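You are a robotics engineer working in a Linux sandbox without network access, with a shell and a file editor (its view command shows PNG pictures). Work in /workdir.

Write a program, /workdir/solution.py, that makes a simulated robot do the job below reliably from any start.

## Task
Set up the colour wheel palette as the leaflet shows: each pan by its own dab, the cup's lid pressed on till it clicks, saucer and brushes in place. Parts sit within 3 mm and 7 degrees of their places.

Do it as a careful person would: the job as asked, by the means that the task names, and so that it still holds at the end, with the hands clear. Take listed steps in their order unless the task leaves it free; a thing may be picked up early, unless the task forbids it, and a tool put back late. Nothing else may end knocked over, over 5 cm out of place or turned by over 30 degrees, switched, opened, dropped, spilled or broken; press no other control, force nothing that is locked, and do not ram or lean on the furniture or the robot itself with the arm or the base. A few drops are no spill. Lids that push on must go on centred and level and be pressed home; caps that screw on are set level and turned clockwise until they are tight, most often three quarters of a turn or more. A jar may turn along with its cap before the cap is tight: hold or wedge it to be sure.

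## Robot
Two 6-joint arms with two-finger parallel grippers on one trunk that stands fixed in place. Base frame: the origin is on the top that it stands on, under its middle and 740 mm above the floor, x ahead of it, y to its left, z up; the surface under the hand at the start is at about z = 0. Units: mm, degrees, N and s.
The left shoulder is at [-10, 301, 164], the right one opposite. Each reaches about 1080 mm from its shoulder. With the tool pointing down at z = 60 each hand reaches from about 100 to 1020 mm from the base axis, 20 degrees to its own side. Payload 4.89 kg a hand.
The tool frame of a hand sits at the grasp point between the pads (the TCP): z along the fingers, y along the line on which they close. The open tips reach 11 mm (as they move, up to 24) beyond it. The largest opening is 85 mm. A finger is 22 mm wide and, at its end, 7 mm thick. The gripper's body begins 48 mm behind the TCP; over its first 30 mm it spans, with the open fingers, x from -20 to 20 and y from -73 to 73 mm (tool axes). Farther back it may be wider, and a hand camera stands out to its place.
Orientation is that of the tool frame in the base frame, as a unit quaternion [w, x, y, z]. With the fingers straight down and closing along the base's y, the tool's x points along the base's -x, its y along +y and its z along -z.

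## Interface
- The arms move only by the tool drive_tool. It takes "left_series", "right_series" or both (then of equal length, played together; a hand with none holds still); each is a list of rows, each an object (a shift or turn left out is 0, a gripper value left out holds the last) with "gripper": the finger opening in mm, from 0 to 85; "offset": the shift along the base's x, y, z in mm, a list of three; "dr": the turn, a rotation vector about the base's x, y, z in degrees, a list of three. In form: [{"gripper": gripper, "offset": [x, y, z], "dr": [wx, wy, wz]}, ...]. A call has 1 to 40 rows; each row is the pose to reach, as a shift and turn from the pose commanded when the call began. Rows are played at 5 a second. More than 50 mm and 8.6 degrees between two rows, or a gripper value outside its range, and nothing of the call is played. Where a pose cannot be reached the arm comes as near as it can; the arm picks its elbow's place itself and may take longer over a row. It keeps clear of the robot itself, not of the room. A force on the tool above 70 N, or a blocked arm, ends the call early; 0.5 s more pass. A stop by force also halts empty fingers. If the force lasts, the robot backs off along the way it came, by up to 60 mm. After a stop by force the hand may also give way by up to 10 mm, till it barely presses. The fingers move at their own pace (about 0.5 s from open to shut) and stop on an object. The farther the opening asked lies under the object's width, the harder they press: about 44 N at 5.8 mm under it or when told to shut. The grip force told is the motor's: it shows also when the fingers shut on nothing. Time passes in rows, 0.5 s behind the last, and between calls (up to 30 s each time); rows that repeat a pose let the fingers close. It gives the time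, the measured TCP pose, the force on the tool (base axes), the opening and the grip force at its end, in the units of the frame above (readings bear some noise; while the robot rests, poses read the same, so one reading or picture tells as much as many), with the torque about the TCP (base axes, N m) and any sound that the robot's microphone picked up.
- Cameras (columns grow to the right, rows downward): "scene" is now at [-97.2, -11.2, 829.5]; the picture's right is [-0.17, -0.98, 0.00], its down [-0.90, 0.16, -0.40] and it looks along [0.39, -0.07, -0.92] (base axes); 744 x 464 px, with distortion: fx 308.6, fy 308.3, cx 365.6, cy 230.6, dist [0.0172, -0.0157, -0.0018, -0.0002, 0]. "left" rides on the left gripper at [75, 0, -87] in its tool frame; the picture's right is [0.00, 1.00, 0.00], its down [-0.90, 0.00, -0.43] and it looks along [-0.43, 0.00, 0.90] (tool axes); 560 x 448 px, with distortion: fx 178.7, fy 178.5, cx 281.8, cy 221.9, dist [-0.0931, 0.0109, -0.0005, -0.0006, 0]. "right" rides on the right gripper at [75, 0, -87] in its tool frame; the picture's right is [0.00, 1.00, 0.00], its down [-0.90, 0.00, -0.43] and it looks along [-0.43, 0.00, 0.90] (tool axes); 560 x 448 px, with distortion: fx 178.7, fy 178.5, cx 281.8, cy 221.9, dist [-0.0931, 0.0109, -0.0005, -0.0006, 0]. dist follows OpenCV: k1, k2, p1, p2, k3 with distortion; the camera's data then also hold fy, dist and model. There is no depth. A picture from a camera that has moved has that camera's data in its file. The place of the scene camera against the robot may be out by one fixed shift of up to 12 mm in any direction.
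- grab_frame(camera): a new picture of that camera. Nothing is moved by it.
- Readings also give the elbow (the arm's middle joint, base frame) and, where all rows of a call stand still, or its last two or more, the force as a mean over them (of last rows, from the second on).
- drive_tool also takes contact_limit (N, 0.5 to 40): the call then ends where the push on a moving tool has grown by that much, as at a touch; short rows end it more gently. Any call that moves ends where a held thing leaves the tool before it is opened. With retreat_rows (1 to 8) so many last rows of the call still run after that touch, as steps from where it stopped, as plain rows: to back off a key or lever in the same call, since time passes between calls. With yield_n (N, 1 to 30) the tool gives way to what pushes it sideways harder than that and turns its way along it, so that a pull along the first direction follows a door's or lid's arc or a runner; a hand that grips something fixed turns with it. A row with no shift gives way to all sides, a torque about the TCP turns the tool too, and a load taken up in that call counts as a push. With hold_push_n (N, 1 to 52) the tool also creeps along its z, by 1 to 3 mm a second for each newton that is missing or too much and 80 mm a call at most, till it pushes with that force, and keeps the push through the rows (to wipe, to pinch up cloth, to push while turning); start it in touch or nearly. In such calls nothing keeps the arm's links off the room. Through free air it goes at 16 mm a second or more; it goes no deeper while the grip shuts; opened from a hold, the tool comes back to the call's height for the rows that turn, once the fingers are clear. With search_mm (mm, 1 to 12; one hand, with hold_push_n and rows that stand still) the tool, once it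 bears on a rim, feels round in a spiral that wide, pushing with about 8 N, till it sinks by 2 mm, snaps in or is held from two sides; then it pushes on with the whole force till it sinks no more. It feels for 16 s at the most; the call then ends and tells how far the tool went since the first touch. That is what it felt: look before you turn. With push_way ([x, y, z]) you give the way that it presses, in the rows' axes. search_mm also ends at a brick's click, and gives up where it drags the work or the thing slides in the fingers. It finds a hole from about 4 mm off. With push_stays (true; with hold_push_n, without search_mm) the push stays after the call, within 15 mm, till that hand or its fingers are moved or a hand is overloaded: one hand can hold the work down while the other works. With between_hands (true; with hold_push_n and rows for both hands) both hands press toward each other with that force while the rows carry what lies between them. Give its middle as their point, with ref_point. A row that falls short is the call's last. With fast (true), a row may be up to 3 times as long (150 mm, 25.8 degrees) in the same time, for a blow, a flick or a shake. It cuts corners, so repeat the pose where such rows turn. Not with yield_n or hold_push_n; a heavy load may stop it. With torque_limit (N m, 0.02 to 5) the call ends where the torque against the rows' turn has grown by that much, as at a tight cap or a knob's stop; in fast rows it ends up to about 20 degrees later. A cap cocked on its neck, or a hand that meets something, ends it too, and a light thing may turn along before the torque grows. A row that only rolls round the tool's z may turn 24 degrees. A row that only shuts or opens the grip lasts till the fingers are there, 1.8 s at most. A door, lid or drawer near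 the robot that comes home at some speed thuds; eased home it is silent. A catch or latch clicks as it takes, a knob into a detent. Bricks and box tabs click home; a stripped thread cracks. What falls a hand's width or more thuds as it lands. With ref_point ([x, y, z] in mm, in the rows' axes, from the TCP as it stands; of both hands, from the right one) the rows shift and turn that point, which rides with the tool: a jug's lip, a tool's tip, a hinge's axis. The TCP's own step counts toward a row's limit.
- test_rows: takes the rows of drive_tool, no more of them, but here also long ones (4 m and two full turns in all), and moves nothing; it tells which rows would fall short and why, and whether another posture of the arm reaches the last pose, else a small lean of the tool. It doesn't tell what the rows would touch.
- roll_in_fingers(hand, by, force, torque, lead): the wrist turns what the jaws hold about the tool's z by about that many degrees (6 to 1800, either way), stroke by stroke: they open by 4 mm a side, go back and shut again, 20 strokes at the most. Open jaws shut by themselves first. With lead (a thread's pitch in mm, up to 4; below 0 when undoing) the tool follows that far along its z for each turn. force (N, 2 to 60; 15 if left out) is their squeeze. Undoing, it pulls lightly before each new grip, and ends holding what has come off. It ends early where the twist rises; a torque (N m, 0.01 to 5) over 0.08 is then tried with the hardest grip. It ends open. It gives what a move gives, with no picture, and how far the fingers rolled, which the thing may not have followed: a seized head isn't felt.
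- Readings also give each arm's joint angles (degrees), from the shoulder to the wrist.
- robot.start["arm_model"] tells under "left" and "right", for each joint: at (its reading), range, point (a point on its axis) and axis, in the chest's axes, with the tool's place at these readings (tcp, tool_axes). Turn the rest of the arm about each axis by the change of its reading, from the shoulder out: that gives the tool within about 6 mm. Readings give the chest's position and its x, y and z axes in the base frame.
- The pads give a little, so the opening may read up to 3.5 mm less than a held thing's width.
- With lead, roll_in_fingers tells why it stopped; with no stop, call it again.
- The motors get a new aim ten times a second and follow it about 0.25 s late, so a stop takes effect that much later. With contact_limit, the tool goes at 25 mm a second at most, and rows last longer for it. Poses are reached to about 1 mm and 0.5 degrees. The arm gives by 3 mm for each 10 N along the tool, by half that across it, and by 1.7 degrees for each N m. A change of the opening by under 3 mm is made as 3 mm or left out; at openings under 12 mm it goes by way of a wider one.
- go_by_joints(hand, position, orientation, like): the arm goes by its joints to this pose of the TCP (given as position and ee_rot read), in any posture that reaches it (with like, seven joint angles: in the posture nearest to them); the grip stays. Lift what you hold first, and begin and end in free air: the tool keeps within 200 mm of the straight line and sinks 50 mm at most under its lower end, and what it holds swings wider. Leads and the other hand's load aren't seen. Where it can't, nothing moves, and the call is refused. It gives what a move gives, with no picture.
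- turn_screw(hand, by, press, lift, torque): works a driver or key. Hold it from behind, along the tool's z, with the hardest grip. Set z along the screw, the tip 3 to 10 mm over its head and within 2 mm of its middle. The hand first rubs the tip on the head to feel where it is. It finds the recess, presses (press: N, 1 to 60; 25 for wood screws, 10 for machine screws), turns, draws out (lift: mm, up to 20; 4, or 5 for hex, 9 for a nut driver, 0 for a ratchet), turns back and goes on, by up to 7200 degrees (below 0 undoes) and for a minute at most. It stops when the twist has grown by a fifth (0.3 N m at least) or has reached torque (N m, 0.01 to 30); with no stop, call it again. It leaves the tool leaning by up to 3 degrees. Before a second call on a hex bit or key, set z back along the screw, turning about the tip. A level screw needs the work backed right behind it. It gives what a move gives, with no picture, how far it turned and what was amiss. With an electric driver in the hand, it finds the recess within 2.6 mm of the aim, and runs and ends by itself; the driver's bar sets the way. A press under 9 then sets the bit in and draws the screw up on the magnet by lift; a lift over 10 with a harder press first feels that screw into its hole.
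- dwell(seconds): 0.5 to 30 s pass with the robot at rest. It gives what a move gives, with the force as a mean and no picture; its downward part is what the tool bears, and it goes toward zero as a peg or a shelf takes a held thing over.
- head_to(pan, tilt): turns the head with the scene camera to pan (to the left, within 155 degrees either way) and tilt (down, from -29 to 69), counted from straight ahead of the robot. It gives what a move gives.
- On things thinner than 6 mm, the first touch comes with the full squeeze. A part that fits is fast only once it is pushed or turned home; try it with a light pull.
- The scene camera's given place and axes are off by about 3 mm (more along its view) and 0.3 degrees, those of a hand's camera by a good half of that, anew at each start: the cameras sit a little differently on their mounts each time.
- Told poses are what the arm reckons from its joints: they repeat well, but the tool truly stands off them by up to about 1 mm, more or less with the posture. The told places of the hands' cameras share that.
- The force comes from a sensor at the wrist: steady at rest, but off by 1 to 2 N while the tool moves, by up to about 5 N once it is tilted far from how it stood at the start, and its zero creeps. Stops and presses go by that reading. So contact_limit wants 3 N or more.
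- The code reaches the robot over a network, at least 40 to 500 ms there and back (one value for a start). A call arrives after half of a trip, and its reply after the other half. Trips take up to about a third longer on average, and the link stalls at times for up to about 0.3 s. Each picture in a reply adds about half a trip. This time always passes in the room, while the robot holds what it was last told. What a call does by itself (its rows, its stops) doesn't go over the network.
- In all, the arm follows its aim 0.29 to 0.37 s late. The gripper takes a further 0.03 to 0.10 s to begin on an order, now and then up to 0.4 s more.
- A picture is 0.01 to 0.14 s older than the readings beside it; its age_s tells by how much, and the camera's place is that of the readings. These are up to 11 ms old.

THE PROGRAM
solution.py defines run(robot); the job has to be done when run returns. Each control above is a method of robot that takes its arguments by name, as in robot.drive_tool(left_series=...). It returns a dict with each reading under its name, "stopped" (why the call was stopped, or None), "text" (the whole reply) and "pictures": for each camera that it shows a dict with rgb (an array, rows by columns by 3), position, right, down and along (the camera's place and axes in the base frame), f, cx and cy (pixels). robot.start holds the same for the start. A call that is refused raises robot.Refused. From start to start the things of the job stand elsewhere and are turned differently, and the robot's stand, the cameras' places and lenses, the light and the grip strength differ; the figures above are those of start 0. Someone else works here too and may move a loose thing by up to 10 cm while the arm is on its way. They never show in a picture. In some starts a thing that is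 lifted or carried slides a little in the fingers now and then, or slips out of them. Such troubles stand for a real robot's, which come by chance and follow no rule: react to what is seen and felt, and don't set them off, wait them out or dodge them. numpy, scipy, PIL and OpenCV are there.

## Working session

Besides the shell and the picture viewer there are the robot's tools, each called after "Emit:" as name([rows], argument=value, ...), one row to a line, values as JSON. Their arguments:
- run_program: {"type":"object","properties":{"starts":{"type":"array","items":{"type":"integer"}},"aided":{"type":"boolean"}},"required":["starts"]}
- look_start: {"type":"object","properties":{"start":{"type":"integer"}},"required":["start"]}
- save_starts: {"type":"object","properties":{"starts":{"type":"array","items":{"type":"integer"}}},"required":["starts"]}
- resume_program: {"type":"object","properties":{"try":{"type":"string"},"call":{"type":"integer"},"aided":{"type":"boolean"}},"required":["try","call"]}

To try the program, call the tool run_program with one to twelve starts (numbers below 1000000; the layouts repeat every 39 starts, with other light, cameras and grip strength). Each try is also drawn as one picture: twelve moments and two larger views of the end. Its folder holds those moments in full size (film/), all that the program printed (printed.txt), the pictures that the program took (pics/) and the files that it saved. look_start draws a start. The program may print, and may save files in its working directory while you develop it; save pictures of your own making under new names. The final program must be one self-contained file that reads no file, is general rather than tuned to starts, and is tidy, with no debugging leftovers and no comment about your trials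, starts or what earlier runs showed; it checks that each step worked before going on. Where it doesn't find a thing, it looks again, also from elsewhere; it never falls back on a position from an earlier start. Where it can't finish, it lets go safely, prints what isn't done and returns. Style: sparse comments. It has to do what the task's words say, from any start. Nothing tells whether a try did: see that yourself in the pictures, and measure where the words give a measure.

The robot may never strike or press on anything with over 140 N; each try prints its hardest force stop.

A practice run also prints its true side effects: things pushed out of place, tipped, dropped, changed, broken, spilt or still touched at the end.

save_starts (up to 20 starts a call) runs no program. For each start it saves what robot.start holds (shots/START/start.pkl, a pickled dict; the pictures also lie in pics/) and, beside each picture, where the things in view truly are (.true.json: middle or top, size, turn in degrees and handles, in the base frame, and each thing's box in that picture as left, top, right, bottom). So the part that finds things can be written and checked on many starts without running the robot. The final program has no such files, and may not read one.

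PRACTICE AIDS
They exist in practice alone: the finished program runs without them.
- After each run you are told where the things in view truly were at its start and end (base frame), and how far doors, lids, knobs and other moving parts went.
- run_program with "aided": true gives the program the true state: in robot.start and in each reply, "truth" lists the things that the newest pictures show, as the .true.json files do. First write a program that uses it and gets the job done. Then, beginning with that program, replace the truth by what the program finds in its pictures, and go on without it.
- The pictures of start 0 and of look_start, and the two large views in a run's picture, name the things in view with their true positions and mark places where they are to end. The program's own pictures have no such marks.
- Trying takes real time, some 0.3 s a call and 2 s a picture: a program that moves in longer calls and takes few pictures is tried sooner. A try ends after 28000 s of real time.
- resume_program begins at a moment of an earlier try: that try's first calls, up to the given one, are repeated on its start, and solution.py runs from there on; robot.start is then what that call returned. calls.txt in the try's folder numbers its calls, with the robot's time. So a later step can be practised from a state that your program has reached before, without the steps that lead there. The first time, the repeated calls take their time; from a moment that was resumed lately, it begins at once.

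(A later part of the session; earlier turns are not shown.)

```bash
cd /workdir && cat -n src/b_parts.py
```

```text
     1	
     2	
     3	# ---------------------------------------------------------------- the parts
     4	
     5	MAT = 6.
     6	WIDE, NARROW = (7, 5, 3, 2, 1, 1), (4, 3, 2, 1, 1)
     7	
     8	
     9	def silhouette(view, T, solid, spacing=2.2):
    10	    """Points of a convex solid (in its own frame) on its outline in the view, with the outward image normals."""
    11	    uv = view.project(apply(T, solid))
    12	    order = cv2.convexHull(uv.astype(np.float32), returnPoints=False)[:, 0]
    13	    order = np.r_[order, order[0]]
    14	    length = np.r_[0, np.cumsum(norm(np.diff(uv[order], axis=0)))]
    15	    count = int(np.clip(length[-1] / spacing, 24, 70))
    16	    at = np.interp((np.arange(count) + .5) / count * length[-1], length, np.arange(len(order)))
    17	    below = np.minimum(at.astype(int), len(order) - 2)
    18	    a, b, t = order[below], order[below + 1], (at - below)[:, None]
    19	    normals = unit(uv[b] - uv[a])[:, ::-1] * [1, -1]
    20	    return solid[a] * (1 - t) + solid[b] * t, normals * np.sign(dot(normals, uv[a] - uv.mean(0)))[:, None]
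    21	
    22	
    23	def moved(T, x, pivot):
    24	    """The pose T, turned by x[3:6] about its point pivot and shifted by x[:3]."""
    25	    R = rotation(x[3:6]) @ T[:3, :3]
    26	    return frame(apply(T, pivot) + x[:3] - R @ pivot, R)
    27	
    28	
    29	def leaving(colour):
    30	    """Rates steps out of a patch of that colour, whether lit or shaded."""
    31	    own = tint(colour)
    32	
    33	    def slope(inner, outer):
    34	        before, after, lighter = norm(tint(inner) - own), norm(tint(outer) - own), whitening(inner, outer)
    35	        step = np.maximum(lighter, -lighter / 2) + 3 * (after - before)
    36	        return step / (1 + (before / (.04 + .35 * norm(own))) ** 2)
    37	
    38	    return slope
    39	
    40	
    41	def mismatch(looks, paint, spread):
    42	    hue, saturation, lightness = paint
    43	    along, across = looks[:2] @ yawed(hue)[:2, :2]
    44	    return norm(np.array([(along - saturation) / max(.012 + .25 * min(along, saturation), .02),
    45	                          across / (.012 + .06 * saturation), (looks[2] - lightness) / spread]))
    46	
    47	
    48	def mean_backing(backing):
    49	    return np.nansum(backing) / max(np.isfinite(backing).sum(), 1)
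    50	
    51	
    52	def crisp(slope):
    53	    """The slope without soft shadow edges, averaged along the outline."""
    54	    def rate(inner, outer):
    55	        steps = slope(inner, outer)
    56	        return cv2.blur(steps - .7 * cv2.blur(steps, (13, 1), borderType=cv2.BORDER_REPLICATE), (1, 3))
    57	
    58	    return rate
    59	
    60	
    61	def best_turns(rate, layers, seens, angles):
    62	    """Rates each top view turned by each angle; gives the best mean rating per cell and the angle that had it."""
    63	    rows, columns = seens[0].shape
    64	    big, maps = int(np.hypot(rows, columns)), []
    65	    for angle in angles:
    66	        turn = cv2.getRotationMatrix2D((columns / 2, rows / 2), angle, 1)
    67	        turn[:, 2] += (big - columns) / 2, (big - rows) / 2
    68	        total = 0
    69	        for image, seen in zip(layers, seens):
    70	            score = rate(cv2.warpAffine(np.float32(image), turn, (big, big)))
    71	            score = cv2.warpAffine(score, turn, (columns, rows), flags=cv2.WARP_INVERSE_MAP)
    72	            total = total + cv2.dilate(score, np.ones((3, 3))) * seen
    73	        maps.append(total / np.maximum(sum(seens), 1.3))
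    74	    return cv2.GaussianBlur(np.max(maps, 0), (0, 0), .8), np.array(angles)[np.argmax(maps, 0)]
    75	
    76	
    77	def spot_rectangles(views, xs, ys, z, half):
    78	    """Rated poses at which the views show an even rectangle of those half sides with sharp, straight edges."""
    79	    a, b = np.round(np.array(half) / (xs[1] - xs[0])).astype(int)
    80	    kernel = np.array([[-.5, 0, 1, 0, -.5]])
    81	
    82	    def size_of(image):
    83	        return np.sqrt(cv2.transform(image * image, np.ones((1, 3))))
    84	
    85	    def rate(image):
    86	        ends = cv2.filter2D(cv2.blur(image, (1, 3)), -1, kernel)
    87	        flanks = cv2.filter2D(cv2.blur(image, (3, 1)), -1, kernel.T)
    88	        busy = size_of(ends) + size_of(flanks)
    89	        inside = cv2.blur(busy, (2 * a - 11, max(2 * b - 11, 1))) * 1.3 + .006
    90	        sides = []
    91	        for bend, axis, window, slack, offset in ((ends, 1, (1, 2 * b - 5), (1, 3), a),
    92	                                                  (flanks, 0, (2 * a - 7, 1), (3, 1), b)):
    93	            line = cv2.dilate(size_of(cv2.blur(bend, window)), np.ones(slack))
    94	            clutter = cv2.dilate(cv2.blur(busy, window), np.ones(slack))
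    95	            sides += [np.roll(line, s, axis) / (np.roll(clutter, s, axis) + inside) for s in (-offset, offset)]
    96	        return np.sqrt(np.sqrt(np.prod(np.array(sides) + .1, 0))) - .1
    97	
    98	    tops, seens = zip(*(view.top_view(xs, ys, z) for view in views))
    99	    best, angles = best_turns(rate, [shades(rgb) for rgb in tops], seens, range(0, 180, 10))
   100	    return [(score, frame([x, y, z], yawed(angles[at]))) for score, x, y, at in peaks(best, xs, ys, 70, 17)]
   101	
   102	
   103	class Part:
   104	    """A thing to be placed. Its frame sits in the middle of its underside; pose is None while it is lost."""
   105	    size = solid = balls = lows = None
   106	    seat_turns = range(0, 360, 20)
   107	    radius, squeeze, depth, level_bonus = 0, 4.5, PALETTE_TOP - WELL_FLOOR, .03
   108	    least_slant, pushes, roll_axis, play = 0, (4, 7), 0, 2.8
   109	
   110	    def __init__(self, name, seat):
   111	        self.name, self.seat, self.size = name, seat, np.array(self.size, float)
   112	        self.pose, self.views, self.lost, self.done = None, [], True, False
   113	        self.misses, self.tried_grips = [], []
   114	
   115	    def found(self, T, views):
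   116	        self.pose, self.views, self.lost = T, list(views), False
   117	
   118	    def missed(self):
   119	        self.lost = True
   120	        self.misses.append(self.middle(self.pose)[:2])
   121	
   122	    def doubted(self, T):
   123	        """Whether the part was believed to be there twice before, and was not."""
   124	        return sum(norm(self.middle(T)[:2] - miss) < 16 for miss in self.misses) > 1
   125	
   126	    @staticmethod
   127	    def upright(T):
   128	        return T[2, 2] > .65
   129	
   130	    def middle(self, T):
   131	        return apply(T, UP * self.size[2] / 2)
   132	
   133	    def rest(self, T):
   134	        """The frame and the size of the part as it lies: z is the axis that is most nearly up."""
   135	        k = abs(T[2, :3]).argmax()
   136	        z, x = np.eye(3)[k] * np.sign(T[2, k]), np.eye(3)[int(k == 0)]
   137	        turn = np.c_[x, np.cross(z, x), z]
   138	        size = self.size @ abs(turn)
   139	        return frame(UP * self.size[2] / 2 - z * size[2] / 2, turn), size
   140	
   141	    def tilt(self, T):
   142	        return angle_between((T @ self.rest(T)[0])[:3, 2], UP)
   143	
   144	    def twist(self, T, other):
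   145	        return 0 if self.radius else abs(wrap(heading(T[:3, 0]) - heading(other[:3, 0]), 180))
   146	
   147	    def levelled(self, T):
   148	        return moved(T, np.r_[0, 0, 0, swing((T @ self.rest(T)[0])[:3, 2], UP)], self.solid.mean(0))
   149	
   150	    def lowest(self, T):
   151	        return (apply(T, self.balls[:, :3])[:, 2] - self.balls[:, 3]).min()
   152	
   153	    def blocks(self):
   154	        middle, yaw = self.middle(self.pose), heading((self.pose @ self.rest(self.pose)[0])[:3, 0])
   155	        points, size = apply(self.pose, self.balls[:, :3]), self.balls[0, 3]
   156	        reach = (points - middle) @ yawed(yaw)[:, :2]
   157	        if self.round_now():
   158	            return [block(middle, points[:, 2].max() + size, norm(reach).max() + size)]
   159	        return [block(middle, points[:, 2].max() + size, size, abs(reach).max(0), yaw)]
   160	
   161	    def round_now(self):
   162	        return self.radius > 0 and abs(self.pose[2, 2]) > .65
   163	
   164	    def heights(self):
   165	        """How far above its underside the fingertips may be when they grip it as it lies."""
   166	        return self.lows if self.round_now() or not self.radius else (self.radius - 4.5, self.radius - 3)
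   167	
   168	    @property
   169	    def above(self):
   170	        return self.rest(self.pose)[1][2] - self.heights()[0] + 14
   171	
   172	    def grips(self, level):
   173	        """Ways to hold the part as it lies: costs, tool poses in its frame, widths, openings, and which are exact.
   174	
   175	        Level 0 holds it nearly straight, 1 leans the hand, and 2 and 3 also grip it askew or off its middle.
   176	        """
   177	        rest, size = self.rest(self.pose)
   178	        leans = range(-36, 66, (4, 4, 5, 10)[level]) if level else range(-16, 17, 8)
   179	        odd = ([0], [0], (-1, 0, 1), (-2, -1, 0, 1, 2))[level]
   180	        turns = range(0, 360, (60 if level > 1 else 20) if self.round_now() else 90)
   181	        lean, turn, low, shift, skew, roll = (
   182	            a.ravel() for a in np.meshgrid(leans, turns, self.heights(), np.unique(np.sign(odd)), odd, odd))
   183	        width, length = np.where(turn % 180 == 0, size[[1, 0], None], size[:2, None])
   184	        sin, uneven = np.sin(np.radians(lean)), width / 2 * np.sin(np.radians(12 * abs(roll)))
   185	        low = np.maximum(low, uneven + 1.5)
   186	        R = rotation(np.outer(lean, [0, 1, 0])) @ DOWN
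   187	        tip = np.c_[shift * (0 if self.round_now() else np.minimum(.29 * length, 16)) - 11 * sin, 0 * sin,
   188	                    low - 2 * abs(lean) / 65 + 11 * abs(sin) - 10]
   189	        wrist = frame(10 * UP, yawed(turn + 16 * skew) @ rotation(np.outer(roll, [12, 0, 0])))
   190	        tools = rest @ wrist @ frame(tip - fingertip(np.minimum(width, 85) - 2)[:, None] * R[:, :, 2], R)
   191	        slant = angle_between(tools[:, :3, 2], -UP)
   192	        righted = (tools[:, 2, :3] @ (rotation(np.outer(range(-35, 66, 5), [0, 1, 0])) @ DOWN)[:, 2].T).max(1)
   193	        askew = (1 - abs(tools[:, self.roll_axis, 1])) * (not self.upright(self.pose))
   194	        cost = (5 * askew + slant / (3 if self.round_now() else 8) + 12 * (1 - righted) + (low - low.min()) / 2
   195	                + 2.5 * abs(shift) + 2 * abs(skew) + 3 * abs(roll))
   196	        exact = (skew == 0) & (roll == 0) & (slant < 47)
   197	        sound = (width < 60) & (low + uneven < size[2] - 4.6)
   198	        return [a[sound] for a in (cost, tools, width, width + 12 + 8 * abs(skew), exact)]
   199	
   200	    def awkward(self, T):
   201	        """The cost of being put down in that attitude."""
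   202	        tilt = angle_between(T[:3, 2], UP)
   203	        return tilt / 6 if tilt < 28 else 10 + self.tilt(T) / 3 + tilt / 15
   204	
   205	    def spot_fallen(self, views, area, ground):
   206	        return []
   207	
   208	    def contour(self, view, T):
   209	        return silhouette(view, T, self.solid)
   210	
   211	    def fit(self, views, start, reaches, prior):
   212	        """The pose near start that fits the views, and the outline's backing in each view."""
   213	        pivot, spin = self.solid.mean(0), start[:3, 2] * self.radius
   214	
   215	        def outline(view, x):
   216	            points, normals = self.contour(view, moved(start, x, pivot))
   217	
   218	            def pixels(x):
   219	                return view.project(apply(moved(start, x, pivot), points)) + (x[6] - .4) * normals
   220	
   221	            return pixels, normals, view.scale(apply(start, pivot))
   222	
   223	        x, backing = fit_edges(views, outline, np.zeros(7), [crisp(self.slope([v], start)) for v in views], reaches,
   224	                               lambda x: np.r_[prior(moved(start, x, pivot)), x[6] * 3, x[3:6] @ spin])
   225	        return moved(start, x, pivot), backing
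   226	
   227	    def measure(self, views, start, reaches=WIDE):
   228	        """Fits the part as lying level and as lying tilted; gives the better pose and its backing per view."""
   229	        axis, height, results = self.rest(start)[0][:3, 2], self.middle(start)[2], []
   230	        level_bonus, play = self.level_bonus if self.upright(start) else .1, 8 if len(views) > 1 else 1
   231	        for T, freedom, bonus in ((self.levelled(start), .01, level_bonus), (start, .7, 0)):
   232	            T, backing = self.fit(views, T, reaches,
   233	                                  lambda T: np.r_[(self.middle(T)[2] - height) / play, T[:2, :3] @ axis / freedom])
   234	            results.append((np.mean(np.concatenate([[0]] + backing)) + bonus, T, backing))
   235	        _, T, backing = max(results, key=lambda result: result[0])
   236	        return T, np.array([b.mean() if len(b) > 8 else np.nan for b in backing])
   237	
   238	
   239	class Pan(Part):
   240	    size = (34, 22, 16)
   241	    solid = cuboid((-15.7, 15.7), (-9.7, 9.7), (12.5, 15.5))
   242	    body = cuboid((-17, 17), (-11, 11), (0, 12))
   243	    balls = np.c_[cuboid((-14, 0, 14), (-8, 8), (3, 13)), np.full(12, 3.5)]
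   244	    seat_turns, lows = (0, 180), (6, 8, 9.5)
   245	
   246	    def __init__(self, colour, on_deck):
   247	        angle, *self.paint = PAINTS[colour]
   248	        self.on_deck = on_deck
   249	        super().__init__(colour + ' pan', frame(R=yawed(angle)) @ frame([72, 0, WELL_FLOOR]))
   250	
   251	    def top_face(self, T):
   252	        return self.body[np.argsort(apply(T, self.body)[:, 2])[4:]]
   253	
   254	    def contour(self, view, T):
   255	        return silhouette(view, T, self.solid if self.upright(T) else self.top_face(T))
   256	
   257	    def colour(self, views, T):
   258	        """The colour of the paint, or of the body's upper face if the pan has fallen over."""
   259	        if self.upright(T):
   260	            points = cuboid(np.linspace(-11, 11, 6), (-5, 0, 5), [15.5])
   261	        else:
   262	            face = self.top_face(T)
   263	            points = np.vstack([face * t + face.mean(0) * (1 - t) for t in (.15, .3, .45, .6)])
   264	        rgb = seen_colours(views, apply(T, points))
   265	        rgb = rgb[np.argsort(rgb.max(1))][:max((rgb.max(1) < 235).sum(), len(rgb) // 3)]
   266	        return np.median(rgb, 0) if len(rgb) else np.ones(3)
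   267	
   268	    def slope(self, views, T):
   269	        return leaving(self.colour(views, T)) if self.upright(T) else lambda inner, outer: whitening(outer, inner)
   270	
   271	    def looks(self, views, T):
   272	        """Tint of the paint, and its lightness against the surroundings."""
   273	        colour = self.colour(views, T)
   274	        around = seen_colours(views, ring(30) + self.middle(T) * [1, 1, 0] + UP * MAT).mean(1)
   275	        return np.r_[tint(colour), np.log((colour.mean() + 5) / (np.median(np.r_[around, 150]) + 5))]
   276	
   277	    def coloured(self, views, T):
   278	        looks = self.looks(views, T)
   279	        if self.upright(T):
   280	            return 1.3 - self.unlike(looks, T, .45) / 5
   281	        return 1.1 - mismatch(looks, BARE_WHITE, .3) / 6 + (self.paint_edge(views, T) - .3) / 2 * (T[2, 2] > -.7)
   282	
   283	    def paint_edge(self, views, T):
   284	        """0 to 1: how well the strip of paint shows beside the wall of a pan that lies on its side."""
   285	        rgb = seen_colours(views, apply(T, cuboid(np.linspace(-12, 12, 9), [9.7 * np.sign(T[2, 1])], (13.5, 14.5))))
   286	        hue, saturation, lightness = self.paint
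   287	        expected = np.r_[2.5 * saturation * yawed(hue)[:2, 0], (lightness - BARE_WHITE[2]) / 3]
   288	        step = (shades(rgb) - shades(self.colour(views, T))) * [1, 1, 1 / 3] / dot(expected, expected)
   289	        along = step @ expected
   290	        return np.clip(along - norm(step * norm(expected) - np.outer(along, unit(expected))), 0, 1).sum() / max(len(rgb), 1)
   291	
   292	    def rolled(self, T, roll):
   293	        """The pose in which the pan lies where it is at T, rolled by that much from upright."""
   294	        other = frame(R=yawed(heading(T[:3, 0])) @ rotation([roll, 0, 0]))
   295	        return shifted(other, (self.middle(T) - self.middle(other)) * [1, 1, 0] + (self.lowest(T) - self.lowest(other)) * UP)
   296	
   297	    def measure(self, views, start, reaches=WIDE):
   298	        if self.upright(start):
   299	            return Part.measure(self, views, start, reaches)
   300	        starts = [start] + [self.rolled(start, roll) for roll in (0, 90, -90, 180)]
   301	        starts = [T for T in starts if T is start or T[:3, 2] @ start[:3, 2] < .7]
   302	        return max((Part.measure(self, views, T, reaches) for T in starts),
   303	                   key=lambda found: 2 * mean_backing(found[1]) + min(self.coloured(views, found[0]), 1.1))
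   304	
   305	    def spot_fallen(self, views, area, ground):
   306	        found = []
   307	        for roll, half, height in ((90, (17, 6.3), 22), (180, (17, 11), 16)):
   308	            turn = frame(R=rotation([roll, 0, 0]))
   309	            for score, face in spot_rectangles(views, *area(1.25), ground + height, half):
   310	                T = face @ turn @ frame(-self.top_face(turn).mean(0))
   311	                found.append((score - mismatch(self.looks(views, T), BARE_WHITE, .3) / 12, T))
   312	        return found
   313	
   314	    def unlike(self, looks, T, spread=.27):
   315	        """How unlike this pan's paint those looks at the pose T are; about 1 is usual."""
   316	        own, rival = mismatch(looks, self.paint, spread), mismatch(looks, BARE_WHITE, .25)
   317	        if self.on_deck(T[:3, 3]):
   318	            rival = min(rival, mismatch(looks, EMPTY_WELL, .17))
   319	        return own + 3 * (rival + 1 < own)
   320	
   321	
   322	class Round(Part):
   323	    """The cup and the saucer; they are measured by the inner edge of their rims."""
   324	
   325	    def __init__(self, name, seat, radius, height, rim, low, hue, saturation):
   326	        self.size, self.radius, self.lows = (2 * radius, 2 * radius, height), radius, (low, low + 3)
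   327	        self.hue, self.saturation, self.solid = hue, saturation, ring(rim, height, 40)
   328	        self.balls = np.c_[np.vstack([ring(radius - 4, z, 8) for z in (4, height - 4)]), np.full(16, 4.5)]
   329	        super().__init__(name, seat)
   330	
   331	    def slope(self, views, T):
   332	        return whitening
   333	
   334	    def coloured(self, views, T):
   335	        rgb = seen_colours(views, apply(T, ring(19, self.size[2])))
   336	        return hue_match(rgb, self.hue, self.saturation).sum() / max(len(rgb), 1)
   337	
   338	    def spot(self, views, area, ground):
   339	        """Rated places where the views show a ring of this part's colour and size."""
   340	        xs, ys = area(2.)
   341	        radius = norm(plane(*[np.arange(-44, 44.1, 2)] * 2, 0))
   342	        band, outside = (radius > 14) & (radius < 24), (radius > 35) & (radius < 44)
   343	        kernel, total, count = band / band.sum() - .6 * outside / outside.sum(), 0, 0
   344	        for view in views:
   345	            rgb, seen = view.top_view(xs, ys, self.size[2] + ground)
   346	            total = total + cv2.filter2D(hue_match(rgb, self.hue, self.saturation) * seen, -1, kernel) * seen
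   347	            count = count + seen
   348	        total = total / np.maximum(count, 1.3)
   349	        return [(score, frame([x, y, ground])) for score, x, y, _ in peaks(total, xs, ys, 6, 15)]
   350	
   351	
   352	class Lid(Round):
   353	    level_bonus, squeeze, depth, pushes, play = .05, 6, 8, (4, 8, 16), 4
   354	
   355	    def __init__(self):
   356	        super().__init__('lid', frame([0, 0, WELL_FLOOR + 36]), 26.5, 12, 26.8, 2.5, 54, .15)
   357	        self.solid = np.vstack([ring(26.8, z, 40) for z in (1.5, 11)])
   358	
   359	    def slope(self, views, T):
   360	        return lambda inner, outer: 4 * (tint(inner) - tint(outer)) @ yawed(self.hue)[:2, 0]
   361	
   362	
   363	class Brush(Part):
   364	    size = (12, 12, 140)
   365	    solid = cuboid([0], [0], (22, 92))
   366	    balls = np.c_[cuboid([0], [0], np.linspace(7, 133, 10)), np.full(10, 7.5)]
   367	    radius, lows, squeeze, depth = 6, [73.5], 8, SOCKET_TOP - WELL_FLOOR
   368	    least_slant, roll_axis, play = 22, 1, 4
   369	
   370	    def __init__(self, name, side, red):
   371	        super().__init__(name, frame([123.6, 33.1 * side, WELL_FLOOR]))
   372	        self.red = red
   373	
   374	    def awkward(self, T):
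   375	        return abs(angle_between(T[:3, 2], UP) - 90) / 3
   376	
   377	    def hidden(self, T):
   378	        """How much of the foot is inside a holder."""
   379	        return 22 * (self.upright(T) and T[2, 3] < 20)
   380	
   381	    def holder(self):
   382	        return [block(self.pose[:3, 3], 29, 12)] if self.upright(self.pose) else []
   383	
   384	    def blocks(self):
   385	        return super().blocks() + self.holder()
   386	
   387	    def handle(self, rgb):
   388	        """Grows with a colour's likeness to this brush's handle."""
   389	        return tint(rgb) @ np.float32([3, -3]) if self.red else -np.log(rgb.max(-1) + 15)
   390	
   391	    def slope(self, views, T):
   392	        return lambda inner, outer: self.handle(inner) - self.handle(outer)
   393	
   394	    def contour(self, view, T):
   395	        """The flanks of the handle and the fronts of its ends."""
   396	        front = unit(apply(inverse(T), view.origin) * [1, 1, 0])
   397	        side, foot = np.cross(UP, front), self.hidden(T)
   398	        pairs = [(5.4 * s * side + z * UP, s * side) for s in (-1, 1) for z in np.linspace(foot + 12, 86, 14)]
   399	        pairs += [(5 * front * (z > 0) + s * side + z * UP, way * UP)
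   400	                  for z, way in ((foot, -1), (92, 1)) for s in (-1.5, 0, 1.5)]
   401	        points, outward = np.array(pairs).transpose(1, 0, 2)
   402	        return points, unit(view.project(apply(T, points + outward)) - view.project(apply(T, points)))
   403	
   404	    def evidence(self, views, feet, axis=UP):
   405	        """For each of the feet, how well slanting views show the handle with its ferrule, and a holder round it."""
   406	        total, count, foot = 0, 0, 22 * (axis[2] > .65)
   407	        for view in views:
   408	            ray = view.origin - feet - 100 * axis
   409	            side = unit(np.cross(axis, ray))
   410	            front = np.cross(side, axis)
   411	
   412	            def likeness(z, aside=0):
   413	                return self.handle(view.sample(feet + z * axis + aside * side + 5 * front * (aside == 0))[0])
   414	
   415	            flanks = [likeness(z) - np.maximum(likeness(z, -11), likeness(z, 11)) for z in range(foot + 12, 90, 9)]
   416	            ends = np.clip([likeness(85) - likeness(101), likeness(foot + 12) - likeness(foot - 10)], -.3, .5)
   417	            holder = [hue_match(view.sample(feet + 22 * axis + 9 * way)[0], 25, .08) for way in (front, side, -side)]
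   418	            weight = view.sample(feet + 60 * axis)[1] * np.clip((angle_between(ray, axis) - 8.5) / 13, 0, 1)
   419	            total = total + weight * np.array([np.clip(flanks, -.3, .5).mean(0) + ends.mean(0), np.mean(holder, 0)])
   420	            count = count + weight
   421	        return total / np.maximum(count, .5)
   422	
   423	    def coloured(self, views, T):
   424	        return self.evidence(views, T[None, :3, 3], T[:3, 2])[0, 0] + .1
   425	
   426	    def spot(self, views, area, ground):
   427	        xs, ys = area(2.)
   428	        handle, holder = self.evidence(views, plane(xs, ys, MAT))
   429	        score = cv2.GaussianBlur(handle + holder / 2 - .5, (0, 0), .7)
   430	        return [(score, frame([x, y, MAT])) for score, x, y, _ in peaks(score, xs, ys, 6, 10)]
   431	
   432	    def spot_fallen(self, views, area, ground):
   433	        def rate(image):
   434	            ridge = np.clip(image - np.maximum(np.roll(image, 5, 0), np.roll(image, -5, 0)), -.3, .5)
   435	            beyond = np.minimum(*(np.roll(cv2.blur(ridge, (7, 1)), s, 1) for s in (-28, 28)))
   436	            return 2 * cv2.blur(ridge, (43, 1)) - np.maximum(beyond, 0) * 2
   437	
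   438	        xs, ys = area(2.)
   439	        tops, seens = zip(*(view.top_view(xs, ys, ground + 6) for view in views))
   440	        layers = [np.where(seen, self.handle(rgb), self.handle(np.float32([[150] * 3]))) for rgb, seen in zip(tops, seens)]
   441	        best, angles = best_turns(rate, layers, seens, range(0, 180, 5))
   442	        return [(score, frame([x, y, ground + 6], yawed(angles[at]) @ rotation([0, 90, 0])) @ frame(-46 * UP))
   443	                for score, x, y, at in peaks(best, xs, ys, 12, 20)]
   444	
   445	    def tuft(self, views, T):
   446	        """How much the ferrule and the hair stand out where they would be at this pose."""
   447	        total = 0
   448	        for view in views:
   449	            side = unit(np.cross(T[:3, 2], view.origin - apply(T, 110 * UP)))
   450	            line = apply(T, cuboid([0], [0], range(98, 128, 3)))
   451	            rgb, seen = view.sample(line + np.multiply.outer([0, -10, 10], side)[:, None])
   452	            total += (np.minimum(norm(shades(rgb[1:]) - shades(rgb[0])).min(0), .4) * seen[0]).mean()
   453	        return total
   454	
   455	    def measure(self, views, start, reaches=WIDE):
   456	        if not self.upright(start):
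   457	            T, backing = Part.measure(self, views, start, (12, 9, *reaches))
   458	            turned = T @ frame(92 * UP, rotation([180, 0, 0]))
   459	            return Part.measure(self, views, turned, reaches) if self.tuft(views, turned) > self.tuft(views, T) else (T, backing)
   460	        T, backing = self.fit(views, start, reaches, lambda T: np.r_[T[2, 3] - start[2, 3], T[:2, 2] * 100])
   461	        slants = [angle_between(view.origin - apply(T, 100 * UP), UP) for view in views]
   462	        return T, np.array([b.mean() if len(b) > 8 and slant > 14 else np.nan for b, slant in zip(backing, slants)])
   463	
   464	
   465	def leaflet_parts(on_deck):
   466	    return [Pan(colour, on_deck) for colour in PAINTS] + [
   467	        Round('cup', frame([0, 0, WELL_FLOOR]), 24, 44, 22.3, 22, -150, .07), Lid(),
   468	        Round('saucer', frame([-136, 0, WELL_FLOOR]), 24, 18, 21, 7.5, 165, .05),
   469	        Brush('quill brush', -1, False), Brush('wash brush', 1, True)]
```

```bash
cd /workdir && cat -n src/c_arm.py
```

```text
     1	
     2	
     3	# ---------------------------------------------------------------- moving
     4	
     5	class Trouble(Exception):
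     6	    """A step did not work; the caller looks again and retries."""
     7	
     8	
     9	class NoWay(Trouble):
    10	    """No way to do it was found, and nothing was touched."""
    11	
    12	
    13	class Arm:
    14	    def __init__(self, job, name, side):
    15	        self.job, self.robot, self.name, self.side = job, job.robot, name, side
    16	        self.width = self.asked = 85.
    17	        self.load = np.zeros((0, 4))
    18	        self.camera_shift, self.white = np.zeros(3), np.ones(3)
    19	        self.held = self.grip = None
    20	
    21	    def reading(self, key):
    22	        return self.job.state[f'{self.name}_{key}']
    23	
    24	    @property
    25	    def pose(self):
    26	        w, x, y, z = self.reading('ee_rot')
    27	        return frame(self.reading('position'), Rotation.from_quat([x, y, z, w]).as_matrix())
    28	
    29	    @property
    30	    def other(self):
    31	        return next(arm for arm in self.job.arms if arm is not self)
    32	
    33	    def coords(self, T):
    34	        """Inverse of tool_pose, with the yaw unwound to the turn that the wrist really has."""
    35	        lean = swing(-UP, T[:3, 2])
    36	        yaw = heading((rotation(-lean) @ T[:3, :3] @ DOWN)[:, 0])
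    37	        posture = Posture(self.side, T[None])
    38	        wound = posture.pan[0] - posture.roll[0]
    39	        return np.r_[T[:3, 3], wound + wrap(yaw - wound), lean[:2]]
    40	
    41	    def balls(self, T, width, load):
    42	        local = np.vstack([hand_balls(width), load])
    43	        posture = Posture(self.side, T)
    44	        hand = T[:, None, :3, 3] + local[:, :3] @ T[:, :3, :3].transpose(0, 2, 1)
    45	        centres = np.concatenate([hand, posture.wrist, posture.forearm], 1)
    46	        return centres, np.r_[local[:, 3], 45, 45, 53, [52] * 6], posture
    47	
    48	    def clearance(self, T, blocks, width=None, load=None):
    49	        """For each pose, the least room to the robot itself, to the furniture and to the blocks."""
    50	        T = np.reshape(T, (-1, 4, 4))
    51	        p, r, posture = self.balls(T, self.width if width is None else width, self.load if load is None else load)
    52	        own = [(segment_distance(p[:, :-6], a[:, None], b[:, None]) - r[:-6] - size).min(1)
    53	               for a, b, size in posture.bars]
    54	        q, sizes, away = self.other.balls(self.other.pose[None], self.other.width, self.other.load)
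    55	        big, theirs = r > 15, sizes > 15
    56	        near = [(norm(p[:, big, None] - q[0, theirs]) - r[big, None] - sizes[theirs]).min((1, 2)) - 15]
    57	        near += [(segment_distance(p, a[0], b[0]) - r - size).min(1) - 15 for a, b, size in away.bars]
    58	        fixed = np.minimum(segment_distance(p, *MAST) - 20, block_distance(p, STAND)) - 2
    59	        around = np.minimum(self.job.furniture_distance(p), block_distance(p, blocks))
    60	        return np.min([posture.room, np.min(own, 0) - 2, *near, (np.minimum(fixed, around) - r).min(1)], 0)
    61	
    62	    def rows(self, poses, width=None):
    63	        start = self.pose
    64	        grip = {} if width is None else {'gripper': float(width)}
    65	        rows, turn = [], np.zeros(3)
    66	        for T in poses:
    67	            short = rotvec(T[:3, :3] @ start[:3, :3].T)
    68	            turn = min((short, short - 360 * unit(short)), key=lambda v: norm(v - turn))
    69	            rows.append({'offset': (T[:3, 3] - start[:3, 3]).tolist(), 'dr': turn.tolist(), **grip})
    70	        return rows
    71	
    72	    def drive(self, rows, **options):
    73	        try:
    74	            self.job.state = self.robot.drive_tool(**{self.name + '_series': rows}, **options)
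    75	        except self.robot.Refused as refusal:
    76	            raise Trouble(f'move refused: {refusal}')
    77	        self.job.listen(self.job.state)
    78	        return self.job.state['stopped']
    79	
    80	    def off(self, T):
    81	        return norm(self.pose[:3, 3] - T[:3, 3]), norm(rotvec(self.pose[:3, :3] @ T[:3, :3].T))
    82	
    83	    def reaches(self, poses):
    84	        poses = poses[np.unique(np.linspace(0, len(poses) - 1, 30).round().astype(int))]
    85	        try:
    86	            reply = self.robot.test_rows(**{self.name + '_series': self.rows(poses)})
    87	        except self.robot.Refused:
    88	            return False
    89	        return 'fall short' not in reply['text']
    90	
    91	    @staticmethod
    92	    def sample(corners, step, turn=7.5):
    93	        """Poses along straight legs through the corners, at most step and turn apart."""
    94	        path = []
    95	        for a, b in zip(corners, corners[1:]):
    96	            d = b - a
    97	            count = max(norm(d[:3]) / step, np.hypot(d[3], norm(d[4:])) / turn)
    98	            if count > .02:
    99	                path.append(np.linspace(a, b, int(count) + 2)[1:])
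   100	        return [tool_pose(leg) for leg in path or [corners[-1][None]]]
   101	
   102	    def routes(self, a, b):
   103	        """Ever more roundabout ways from a to b, as lists of corners."""
   104	        def lifted(q, z, straight):
   105	            back = UP if straight else -tool_pose(q)[:3, 2]
   106	            return np.r_[q[:3] + back * max(z - q[2], 0) / max(back[2], .5), q[3:]]
   107	
   108	        yield [a, b]
   109	        heights = [z for z in (80, 120, 160, 200, 250, 310) if z > min(a[2], b[2]) + 10] or [0]
   110	        for z in heights:
   111	            yield [a, lifted(b, z, False), b]
   112	            yield [a, lifted(a, z, False), b]
   113	            for straight in (False, True):
   114	                yield [a, lifted(a, z, straight), lifted(b, z, straight), b]
   115	        rng = np.random.default_rng(0)
   116	        for k in range(260):
   117	            ends = [lifted(q, q[2] + rng.uniform(0, 40 + k), rng.random() < .4) for q in (a, b)]
   118	            hub = ends[0] + rng.uniform(0, 1, 6) * (ends[1] - ends[0])
   119	            hub[:3] = rng.uniform(250, 470), hub[1] + rng.normal() * (30 + k / 3), rng.uniform(80, 130 + k)
   120	            hub[4:] *= rng.random()
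   121	            yield [a, ends[0], hub, ends[1], b]
   122	
   123	    def plan(self, goal, width, margin=14.):
   124	        """Routes to the goal, best first; near its ends a route may be as tight as they are."""
   125	        a, b = self.coords(self.pose), self.coords(goal)
   126	        blocks = self.job.blocks()
   127	        ends = self.clearance(tool_pose([a, b]), blocks, width)
   128	        found, good = [], 0
   129	        for corners in self.routes(a, b):
   130	            path = np.concatenate(self.sample(corners, 14., 7.5))
   131	            gone = np.cumsum(np.r_[0, norm(np.diff(path[:, :3, 3], axis=0))])
   132	            wanted = np.minimum(margin, np.minimum(ends[0] - 1 + gone / 5, ends[1] - 1 + (gone[-1] - gone) / 5))
   133	            lack = max((wanted - self.clearance(path, blocks, width)).max(), 0)
   134	            if lack < margin - 4:
   135	                effort = sum(len(leg) + 1 for leg in self.sample(corners, 45.))
   136	                found.append((effort + 10 * lack, len(found), corners))
   137	                good += lack == 0
   138	                if good >= (1 if len(corners) < 5 else 4):
   139	                    break
   140	        return [corners for _, _, corners in sorted(found)]
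   141	
   142	    def travel(self, goal, width=None):
   143	        """Goes round all known obstacles to the goal, and brings the fingers to width on the way."""
   144	        if width is not None and width < self.width - 10:
   145	            self.fingers(width)
   146	        for corners in self.plan(goal, self.width if width is None else max(width, self.width))[:5]:
   147	            legs = self.sample(corners, 36. if len(self.load) else 46.)
   148	            if self.reaches(np.concatenate(legs)):
   149	                break
   150	        else:
   151	            raise NoWay('no clear way')
   152	        poses = []
   153	        for leg in legs:
   154	            if len(leg) > 1:
   155	                last = self.coords(leg[-2]) * .3 + self.coords(leg[-1]) * .7
   156	                leg = np.insert(leg, -1, tool_pose(last), 0)
   157	            poses += list(leg)
   158	        while poses:
   159	            count, start = 0, self.pose[:3, :3]
   160	            while count < min(len(poses), 40) and norm(rotvec(poses[count][:3, :3] @ start.T)) < 165:
   161	                count += 1
   162	            stopped = self.drive(self.rows(poses[:count], width))
   163	            self.width = self.width if width is None else width
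   164	            if stopped or self.off(poses[count - 1])[0] > 6:
   165	                raise Trouble(f'stopped on the way: {stopped}')
   166	            poses = poses[count:]
   167	
   168	    def line(self, goal, step=15., width=None, **options):
   169	        """A straight move; returns why it was stopped, if it was."""
   170	        poses = self.sample([self.coords(self.pose), self.coords(goal)], step, 5.)[0]
   171	        stopped = self.drive(self.rows(poses, width), **options)
   172	        self.width = self.width if width is None else width
   173	        return stopped
   174	
   175	    def settle(self, goal):
   176	        for _ in range(2):
   177	            shift, turn = self.off(goal)
   178	            if shift > .8 or turn > .6:
   179	                self.line(goal)
   180	
   181	    def fingers(self, width):
   182	        self.drive([{'gripper': float(min(width, 85))}] * 2)
   183	        self.asked, self.width = width, max(width, self.reading('opening'))
   184	
   185	    def take(self, part, grip):
   186	        """Notes that the part is held, with the tool at the pose grip in its frame."""
   187	        self.held, self.grip = part, grip
   188	        self.load = np.c_[apply(inverse(grip), part.balls[:, :3]), part.balls[:, 3]]
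   189	
   190	    def holds(self):
   191	        return self.held is not None and self.reading('opening') > (self.asked + self.width) / 2
   192	
   193	    def check_hold(self):
   194	        if not self.holds():
   195	            raise Trouble('it slipped out of the fingers')
   196	
   197	    def let_go(self, width):
   198	        if not self.held.lost:
   199	            self.held.found(self.pose @ inverse(self.grip), [])
   200	        self.held, self.load = None, np.zeros((0, 4))
   201	        self.fingers(width)
   202	
   203	    def look(self):
   204	        reply = self.robot.grab_frame(camera=self.name)
   205	        self.job.listen(reply)
   206	        return View(reply['pictures'][self.name], self)
```

```bash
cd /workdir && sed -n 1,330p src/d_job.py | cat -n
```

```text
     1	
     2	
     3	# ---------------------------------------------------------------- the job
     4	
     5	def back(T, distance):
     6	    return T @ frame(-distance * UP)
     7	
     8	
     9	class Region:
    10	    """A patch of the table, or the palette's deck, with the views that show it."""
    11	
    12	    def __init__(self, views, middle, half, deck):
    13	        self.views, self.middle, self.half, self.deck = views, middle, half, deck
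    14	        self.ground = PALETTE_TOP - 3 if deck else MAT - 2
    15	
    16	    def area(self, step):
    17	        return [middle + np.arange(-half, half, step) for middle, half in zip(self.middle, self.half)]
    18	
    19	
    20	class Job:
    21	    def __init__(self, robot):
    22	        self.robot, self.state = robot, robot.start
    23	        self.arms = [Arm(self, 'left', 1), Arm(self, 'right', -1)]
    24	        self.parts = leaflet_parts(self.on_deck)
    25	        self.cup, self.lid = (next(part for part in self.parts if part.name == name) for name in ('cup', 'lid'))
    26	        self.palette, self.middle_y, self.surveys, self.clicked = None, 0., 0, False
    27	        self.holders = []
    28	
    29	    def listen(self, reply):
    30	        if self.cup.done and re.search('heard:.*(snap|click)', reply['text']):
    31	            self.clicked = True
    32	
    33	    # ------------------------------------------------------------ the room
    34	
    35	    def furniture_distance(self, p):
    36	        """Distance to the leaflet behind the palette, the back wall, the side panel and the table."""
    37	        x, y, z = p[..., 0], p[..., 1] - self.middle_y, p[..., 2]
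    38	        leaflet = np.max([(440 + .55 * z - x) * .87, z - 285, abs(y) - 310], 0)
    39	        return np.min([leaflet, 700 - x, np.max([545 - y, z - 240, 190 - x], 0), z], 0)
    40	
    41	    def deck(self):
    42	        return [block(apply(self.palette, (x, 0, 0)), PALETTE_TOP, radius)
    43	                for x, radius in ((0, 110), (-136, 31), (95, 45))]
    44	
    45	    def blocks(self, skip=None, deck=True):
    46	        found = [block(apply(self.palette, (123.6, y, 0)), SOCKET_TOP, 13) for y in (-33.1, 33.1)]
    47	        if not self.surveys:
    48	            found += [block((300, self.middle_y + y), 150, 0, (170, 150)) for y in (-330, 330)]
    49	        for part in self.parts:
    50	            if part is not skip and part.pose is not None and all(part is not arm.held for arm in self.arms):
    51	                found += part.blocks()
    52	                if part.lost and isinstance(part, Brush):
    53	                    found.append(block(self.seat(part)[:3, 3], 150, 10))
    54	        return found + self.holders + self.deck() * deck
    55	
    56	    def on_deck(self, p):
    57	        return block_distance(p * [1, 1, 0], self.deck()) < 0
    58	
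    59	    def sunk(self, part, T):
    60	        """How deep the part would reach into the table or the palette at that pose."""
    61	        return (WELL_FLOOR if self.on_deck(part.middle(T)) else 0) - 1 - part.lowest(T)
    62	
    63	    def plausible(self, part, T):
    64	        return self.sunk(part, T) < 5 and not part.doubted(T)
    65	
    66	    def seat(self, part):
    67	        return self.palette @ part.seat
    68	
    69	    def rise(self):
    70	        """Lifts hands that start low, perhaps behind the leaflet, straight up."""
    71	        for arm in self.arms:
    72	            if arm.pose[2, 3] < 335 and arm.line(shifted(arm.pose, (340 - arm.pose[2, 3]) * UP), 30):
    73	                raise Trouble('the hand cannot rise')
    74	
    75	    def park(self, arm):
    76	        goal = tool_pose([370, self.middle_y + arm.side * 400, 220, 90 * arm.side, 0, 0])
    77	        if arm.off(goal)[0] > 5:
    78	            arm.travel(goal, None if arm.held else 85.)
    79	
    80	    # ------------------------------------------------------------ finding things
    81	
    82	    def place_palette(self, views, start, reaches=(7, 4, 2, 1)):
    83	        x, backing = fit_palette(views, start, reaches)
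    84	        if len(backing) > 50 and backing.mean() > .42:
    85	            self.palette = flat_pose(x)
    86	            return True
    87	        return False
    88	
    89	    def palette_coords(self):
    90	        return np.r_[self.palette[:2, 3], heading(self.palette[:3, 0])]
    91	
    92	    def find_palette(self):
    93	        pictures = self.robot.start['pictures']
    94	        views = [View(pictures['scene'])] + [View(pictures[arm.name], arm) for arm in self.arms]
    95	        for pan, tilt in ((0, 66), (20, 60), (-20, 60), (None, None)):
    96	            score, x = max((spot_palette(view) for view in views), key=lambda found: found[0])
    97	            if score > .5:
    98	                self.palette, self.middle_y = flat_pose(x), x[1]
    99	                return
   100	            if pan is not None:
   101	                self.state = self.robot.head_to(pan=pan, tilt=tilt)
   102	                views = [View(self.robot.grab_frame(camera='scene')['pictures']['scene'])]
   103	        raise Trouble('the palette is not in sight')
   104	
   105	    def track_palette(self, arm, view):
   106	        """Updates the palette's pose from the view; returns False if that took a look from elsewhere."""
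   107	        if self.place_palette([view], self.palette_coords()):
   108	            return True
   109	        for variant in range(3):
   110	            score, x = spot_palette(view)
   111	            if score > .5 and self.place_palette([view], x):
   112	                return variant == 0
   113	            arm.travel(shifted(self.lookout(arm, variant), 60 * UP))
   114	            view = arm.look()
   115	        raise Trouble('the palette is not in sight')
   116	
   117	    def lookout(self, arm, variant=0):
   118	        x, y, yaw = ((375, 250, 0), (400, 330, -25), (350, 160, 30), (400, 480, 60))[variant]
   119	        return tool_pose([x, self.middle_y + arm.side * y, 220, yaw * arm.side, 0, 0])
   120	
   121	    def circle_palette(self, arm):
   122	        """Views of the palette from three sides, as far as the arm gets there."""
   123	        views = []
   124	        tall = self.surveys and any((part.done or part.lost) and isinstance(part, Brush) for part in self.parts)
   125	        for yaw in arm.side * np.array([60, -30, -120]):
   126	            place = self.palette[:3, 3] + yawed(yaw)[:, 0] * 60 + UP * (205 if tall else 125)
   127	            try:
   128	                arm.travel(tool_pose([*place, yaw, 0, 0]), 85.)
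   129	                views.append(arm.look())
   130	            except NoWay:
   131	                continue
   132	        return views
   133	
   134	    def calibrate(self, arm):
   135	        """Learns from the palette where the hand's camera really sits and what its colour cast is."""
   136	        views = self.circle_palette(arm)
   137	        if len(views) > 1:
   138	            x, backing = fit_palette(views, self.palette_coords(), (7, 4, 2, 1, 1), arm)
   139	            if backing.mean() > .42 and norm(x[4:]) < 7:
   140	                arm.camera_shift, self.palette = x[4:], flat_pose(x)
   141	            arm.white = white_balance(views, self.palette)
   142	
   143	    def overlook(self, arm, variant, with_deck):
   144	        """Looks at the arm's side of the table, and perhaps the palette's deck; leaves the arm parked."""
   145	        self.park(arm.other)
   146	        arm.travel(self.lookout(arm, variant), 85.)
   147	        views, regions, outer = [arm.look()], [], variant == 3
   148	        if not outer:
   149	            self.track_palette(arm, views[0])
   150	        if not self.surveys:
   151	            self.middle_y = self.palette[1, 3]
   152	            self.calibrate(arm)
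   153	        elif with_deck:
   154	            regions.append(Region(self.circle_palette(arm), self.palette[:2, 3], (175, 175), True))
   155	        self.park(arm)
   156	        middle = (315, self.middle_y + arm.side * (600 if outer else 260))
   157	        return [r for r in regions if r.views] + [Region(views + [arm.look()], middle, (255, 300), False)]
   158	
   159	    def survey(self, arms, variant=0):
   160	        """Looks over those arms' sides for the lost parts and for the loose ones believed to be there."""
   161	        regions = [region for arm in arms for region in self.overlook(arm, variant, arm is arms[0])]
   162	        self.surveys += 1
   163	        wanted = [part for part in self.parts
   164	                  if not part.done and (part.lost or (variant == 0 and self.arms_for(part)[0] in arms))]
   165	        for part in wanted:
   166	            part.lost = True
   167	        for part in wanted:
   168	            if not isinstance(part, Pan):
   169	                self.find_by_colour(part, regions)
   170	        self.find_pans([part for part in wanted if isinstance(part, Pan)], regions)
   171	        for part in wanted:
   172	            if part.lost:
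   173	                self.find_fallen(part, regions)
   174	
   175	    def candidates(self, regions, spot, count):
   176	        """The best places from spot in each region at which a lost part could be, as (score, pose, views)."""
   177	        known = STAND + [b for part in self.parts if not part.lost for b in part.blocks()]
   178	        for region in regions:
   179	            found = []
   180	            for score, T in sorted(spot(region.views, region.area, region.ground), key=lambda f: -f[0]):
   181	                p = apply(T, 8 * UP) * [1, 1, 0]
   182	                inside = block_distance(p, self.deck())
   183	                if (block_distance(p, known) > 4 and self.furniture_distance(p + 10 * UP - [25, 0, 0]) > 5
   184	                        and (inside < 12 if region.deck else inside > -6)):
   185	                    found.append((score, T, region.views))
   186	            yield from found[:count]
   187	
   188	    def find_by_colour(self, part, regions):
   189	        for score, T, views in sorted(self.candidates(regions, part.spot, 6), key=lambda f: -f[0]):
   190	            if score > .55:
   191	                T, backing = part.measure(views, T)
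   192	                if np.nanmax(np.r_[backing, 0]) > .35 and part.coloured(views, T) > .45 and self.plausible(part, T):
   193	                    return part.found(T, views)
   194	
   195	    def find_pans(self, pans, regions):
   196	        def spot(views, area, ground):
   197	            return [(score, shifted(T, -17 * UP)) for score, T in spot_rectangles(views, *area(1.25), ground + 17, (16, 10))]
   198	
   199	        if not pans:
   200	            return
   201	        found, costs = [], []
   202	        for score, start, views in self.candidates(regions, spot, 14):
   203	            T, backing = pans[0].measure(views, start)
   204	            middle, looks = pans[0].middle(T), pans[0].looks(views, T)
   205	            doubt = 5 * max(1.4 - score - np.nan_to_num(backing).max(), 0) + max(abs(middle[2] - start[2, 3] - 8) - 6, 0) / 2
   206	            new = all(norm(middle - pans[0].middle(other)) > 14 for other, _ in found)
   207	            if new and pans[0].upright(T):
   208	                found.append((T, views))
   209	                costs.append([pan.unlike(looks, T) + doubt if self.plausible(pan, T) else 9 for pan in pans])
   210	        costs = np.vstack(costs + [np.full((len(pans), len(pans)), 4.)])
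   211	        for k, n in zip(*linear_sum_assignment(costs)):
   212	            if k < len(found):
   213	                pans[n].found(*found[k])
   214	
   215	    def find_fallen(self, part, regions):
   216	        best = 1.3
   217	        for score, T, views in self.candidates(regions, part.spot_fallen, 4):
   218	            T, backing = part.measure(views, T)
   219	            rating = score / 2 + mean_backing(backing) + part.coloured(views, T) / 2
   220	            if rating > best and part.coloured(views, T) > .5 and self.plausible(part, T):
   221	                best = rating
   222	                part.found(T, views)
   223	
   224	    def arms_for(self, part):
   225	        """Both arms, the one on the part's side first."""
   226	        left = part.pose is None or part.pose[1, 3] > self.middle_y
   227	        return self.arms if left else self.arms[::-1]
   228	
   229	    def search(self, part):
   230	        for variant in range(4):
   231	            self.survey(self.arms_for(part)[:1] if variant == 0 else self.arms, variant)
   232	            if part.lost and variant == 0 and isinstance(part, Brush):
   233	                before = part.pose
   234	                self.inspect(part)
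   235	                part.pose = before if part.lost else part.pose
   236	            if not part.lost:
   237	                return
   238	            part.misses = part.misses[:len(part.misses) * (variant == 0)]
   239	        raise NoWay('not found')
   240	
   241	    def look_across(self, arm, part, *tools):
   242	        """A view of the part from another side than those from which the camera sees it at these tool poses."""
   243	        middle = part.middle(part.pose)
   244	        yaw, top = arm.coords(tools[-1])[3], middle[2] + part.rest(part.pose)[1][2] / 2
   245	        turn, ahead, aside, up = (a.ravel() for a in np.meshgrid(
   246	            range(-120, 121, 30), (-20, 30, 80), (-60, 0, 60), (65, 115)))
   247	        turned = yawed(yaw + turn)
   248	        poses = frame(middle * [1, 1, 0] + (turned @ np.c_[ahead, aside, top + up][..., None])[..., 0], turned @ DOWN)
   249	        rays = (poses @ CAMERA)[:, :3] - middle
   250	        apart = np.min([angle_between(rays, (tool @ CAMERA)[:3] - middle) for tool in tools], 0)
   251	        slant = angle_between(rays, UP)
   252	        cost = (np.maximum(45 - apart, 0) / 8 + abs(turn) / 90 + norm(rays) / 60
   253	                + np.maximum(slant - 30, 0) / 8 + np.maximum(part.least_slant - slant, 0))
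   254	        room = arm.clearance(poses, self.blocks(), max(arm.width, 40))
   255	        for k in [k for k in np.argsort(cost) if room[k] > 12][:4]:
   256	            try:
   257	                arm.travel(poses[k], max(arm.width, 40))
   258	                return [arm.look()]
   259	            except NoWay:
   260	                continue
   261	        return []
   262	
   263	    def observe(self, part, views):
   264	        """Measures the part again; the newest view must show it about where it was believed to be."""
   265	        T, backing = part.measure(views, part.pose)
   266	        colour = max(part.coloured(views[-1:], T), part.coloured(part.views + views, T) * (backing[-1] > .42))
   267	        if not (backing[-1] > .33 and colour > .5 and self.sunk(part, T) < 6):
   268	            part.missed()
   269	            raise Trouble('it is not where it was')
   270	        part.pose = shifted(T, max(self.sunk(part, T), 0) * UP)
   271	
   272	    # ------------------------------------------------------------ choosing a grip
   273	
   274	    def seat_poses(self, arm, part, grip, width):
   275	        """The tool poses that put the held part in its place, as (room, pose)."""
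   276	        poses = self.seat(part) @ frame(R=yawed(np.array(part.seat_turns, float))) @ grip
   277	        blocks = self.blocks(part, deck=False)
   278	        room = np.min([arm.clearance(T, blocks, width + 5, np.zeros((0, 4)))
   279	                       for T in (poses, shifted(poses, (part.depth + 25) * UP))], 0)
   280	        return list(zip(room, poses))
   281	
   282	    def options(self, arm, part, level, direct):
   283	        """The best few (grip, width, opening) for that arm; direct ones can also set the part in its place."""
   284	        cost, grips, widths, openings, exact = part.grips(level)
   285	        tools, blocks = part.pose @ grips, self.blocks(part, deck=False)
   286	        room, lowest = np.zeros((2, len(tools)))
   287	        for opening in np.unique(openings):
   288	            k = openings == opening
   289	            room[k] = np.min([arm.clearance(back(tools[k], d), blocks, opening) for d in (0, part.above)], 0)
   290	            tips = cuboid((-11, 11), (-opening / 2 - 3, opening / 2 + 3), [fingertip(widths[k][0] - 2)])
   291	            lowest[k] = (tools[k, 2, :3] @ tips.T).min(1) + tools[k, 2, 3]
   292	        floor = PALETTE_TOP if self.on_deck(part.pose[:3, 3]) else 0 if part.tilt(part.pose) < 5 else MAT - 1
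   293	        turn = norm(rotvec(tools[:, :3, :3] @ arm.pose[:3, :3].T))
   294	        cost = cost + np.maximum(7 - room, 0) / 1.5 + turn / 70 + 1.2 * (lowest < MAT + .5)
   295	        for grip in part.tried_grips:
   296	            cost += 2.5 * ((abs(grips[:, :3, 1] @ grip[:3, 1]) > .99) & (norm((grips - grip)[:, :3, 3]) < 4))
   297	        possible = (room > (1.5 if level else 3.5)) & (lowest > floor + .5) & (exact | (not direct))
   298	        found = []
   299	        for k in [k for k in np.argsort(cost) if possible[k]][:150]:
   300	            seat_room = max(r for r, _ in self.seat_poses(arm, part, grips[k], widths[k])) if direct else 7
   301	            if seat_room > 1.5:
   302	                found.append((cost[k] + max(7 - seat_room, 0) / 1.5, k))
   303	                if len(found) == 8:
   304	                    break
   305	        return [(grips[k], widths[k], openings[k]) for _, k in sorted(found)[:3]]
   306	
   307	    def grip_choices(self, part):
   308	        """Yields (arm, grip, width, opening, direct), the most promising first."""
   309	        near, far = self.arms_for(part)
   310	        for arm, level, direct in ((near, 0, True), (near, 1, True), (near, 2, False), (near, 1, False),
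   311	                                   (far, 0, True), (far, 1, True), (near, 3, False), (far, 2, False)):
   312	            self.park(arm.other)
   313	            for option in self.options(arm, part, level, direct):
   314	                yield (arm, *option, direct)
   315	        part.lost = True
   316	        raise NoWay('no grip can be reached')
   317	
   318	    def reach_for(self, part):
   319	        """Brings an open hand to just above the part."""
   320	        for arm, grip, width, opening, direct in self.grip_choices(part):
   321	            goal = part.pose @ grip
   322	            try:
   323	                arm.travel(back(goal, part.above), opening)
   324	            except NoWay:
   325	                continue
   326	            if arm.reaches(np.array([back(goal, d) for d in np.linspace(part.above, 0, 4)])):
   327	                return arm, grip, width, direct
   328	
   329	    # ------------------------------------------------------------ handling
   330	
```

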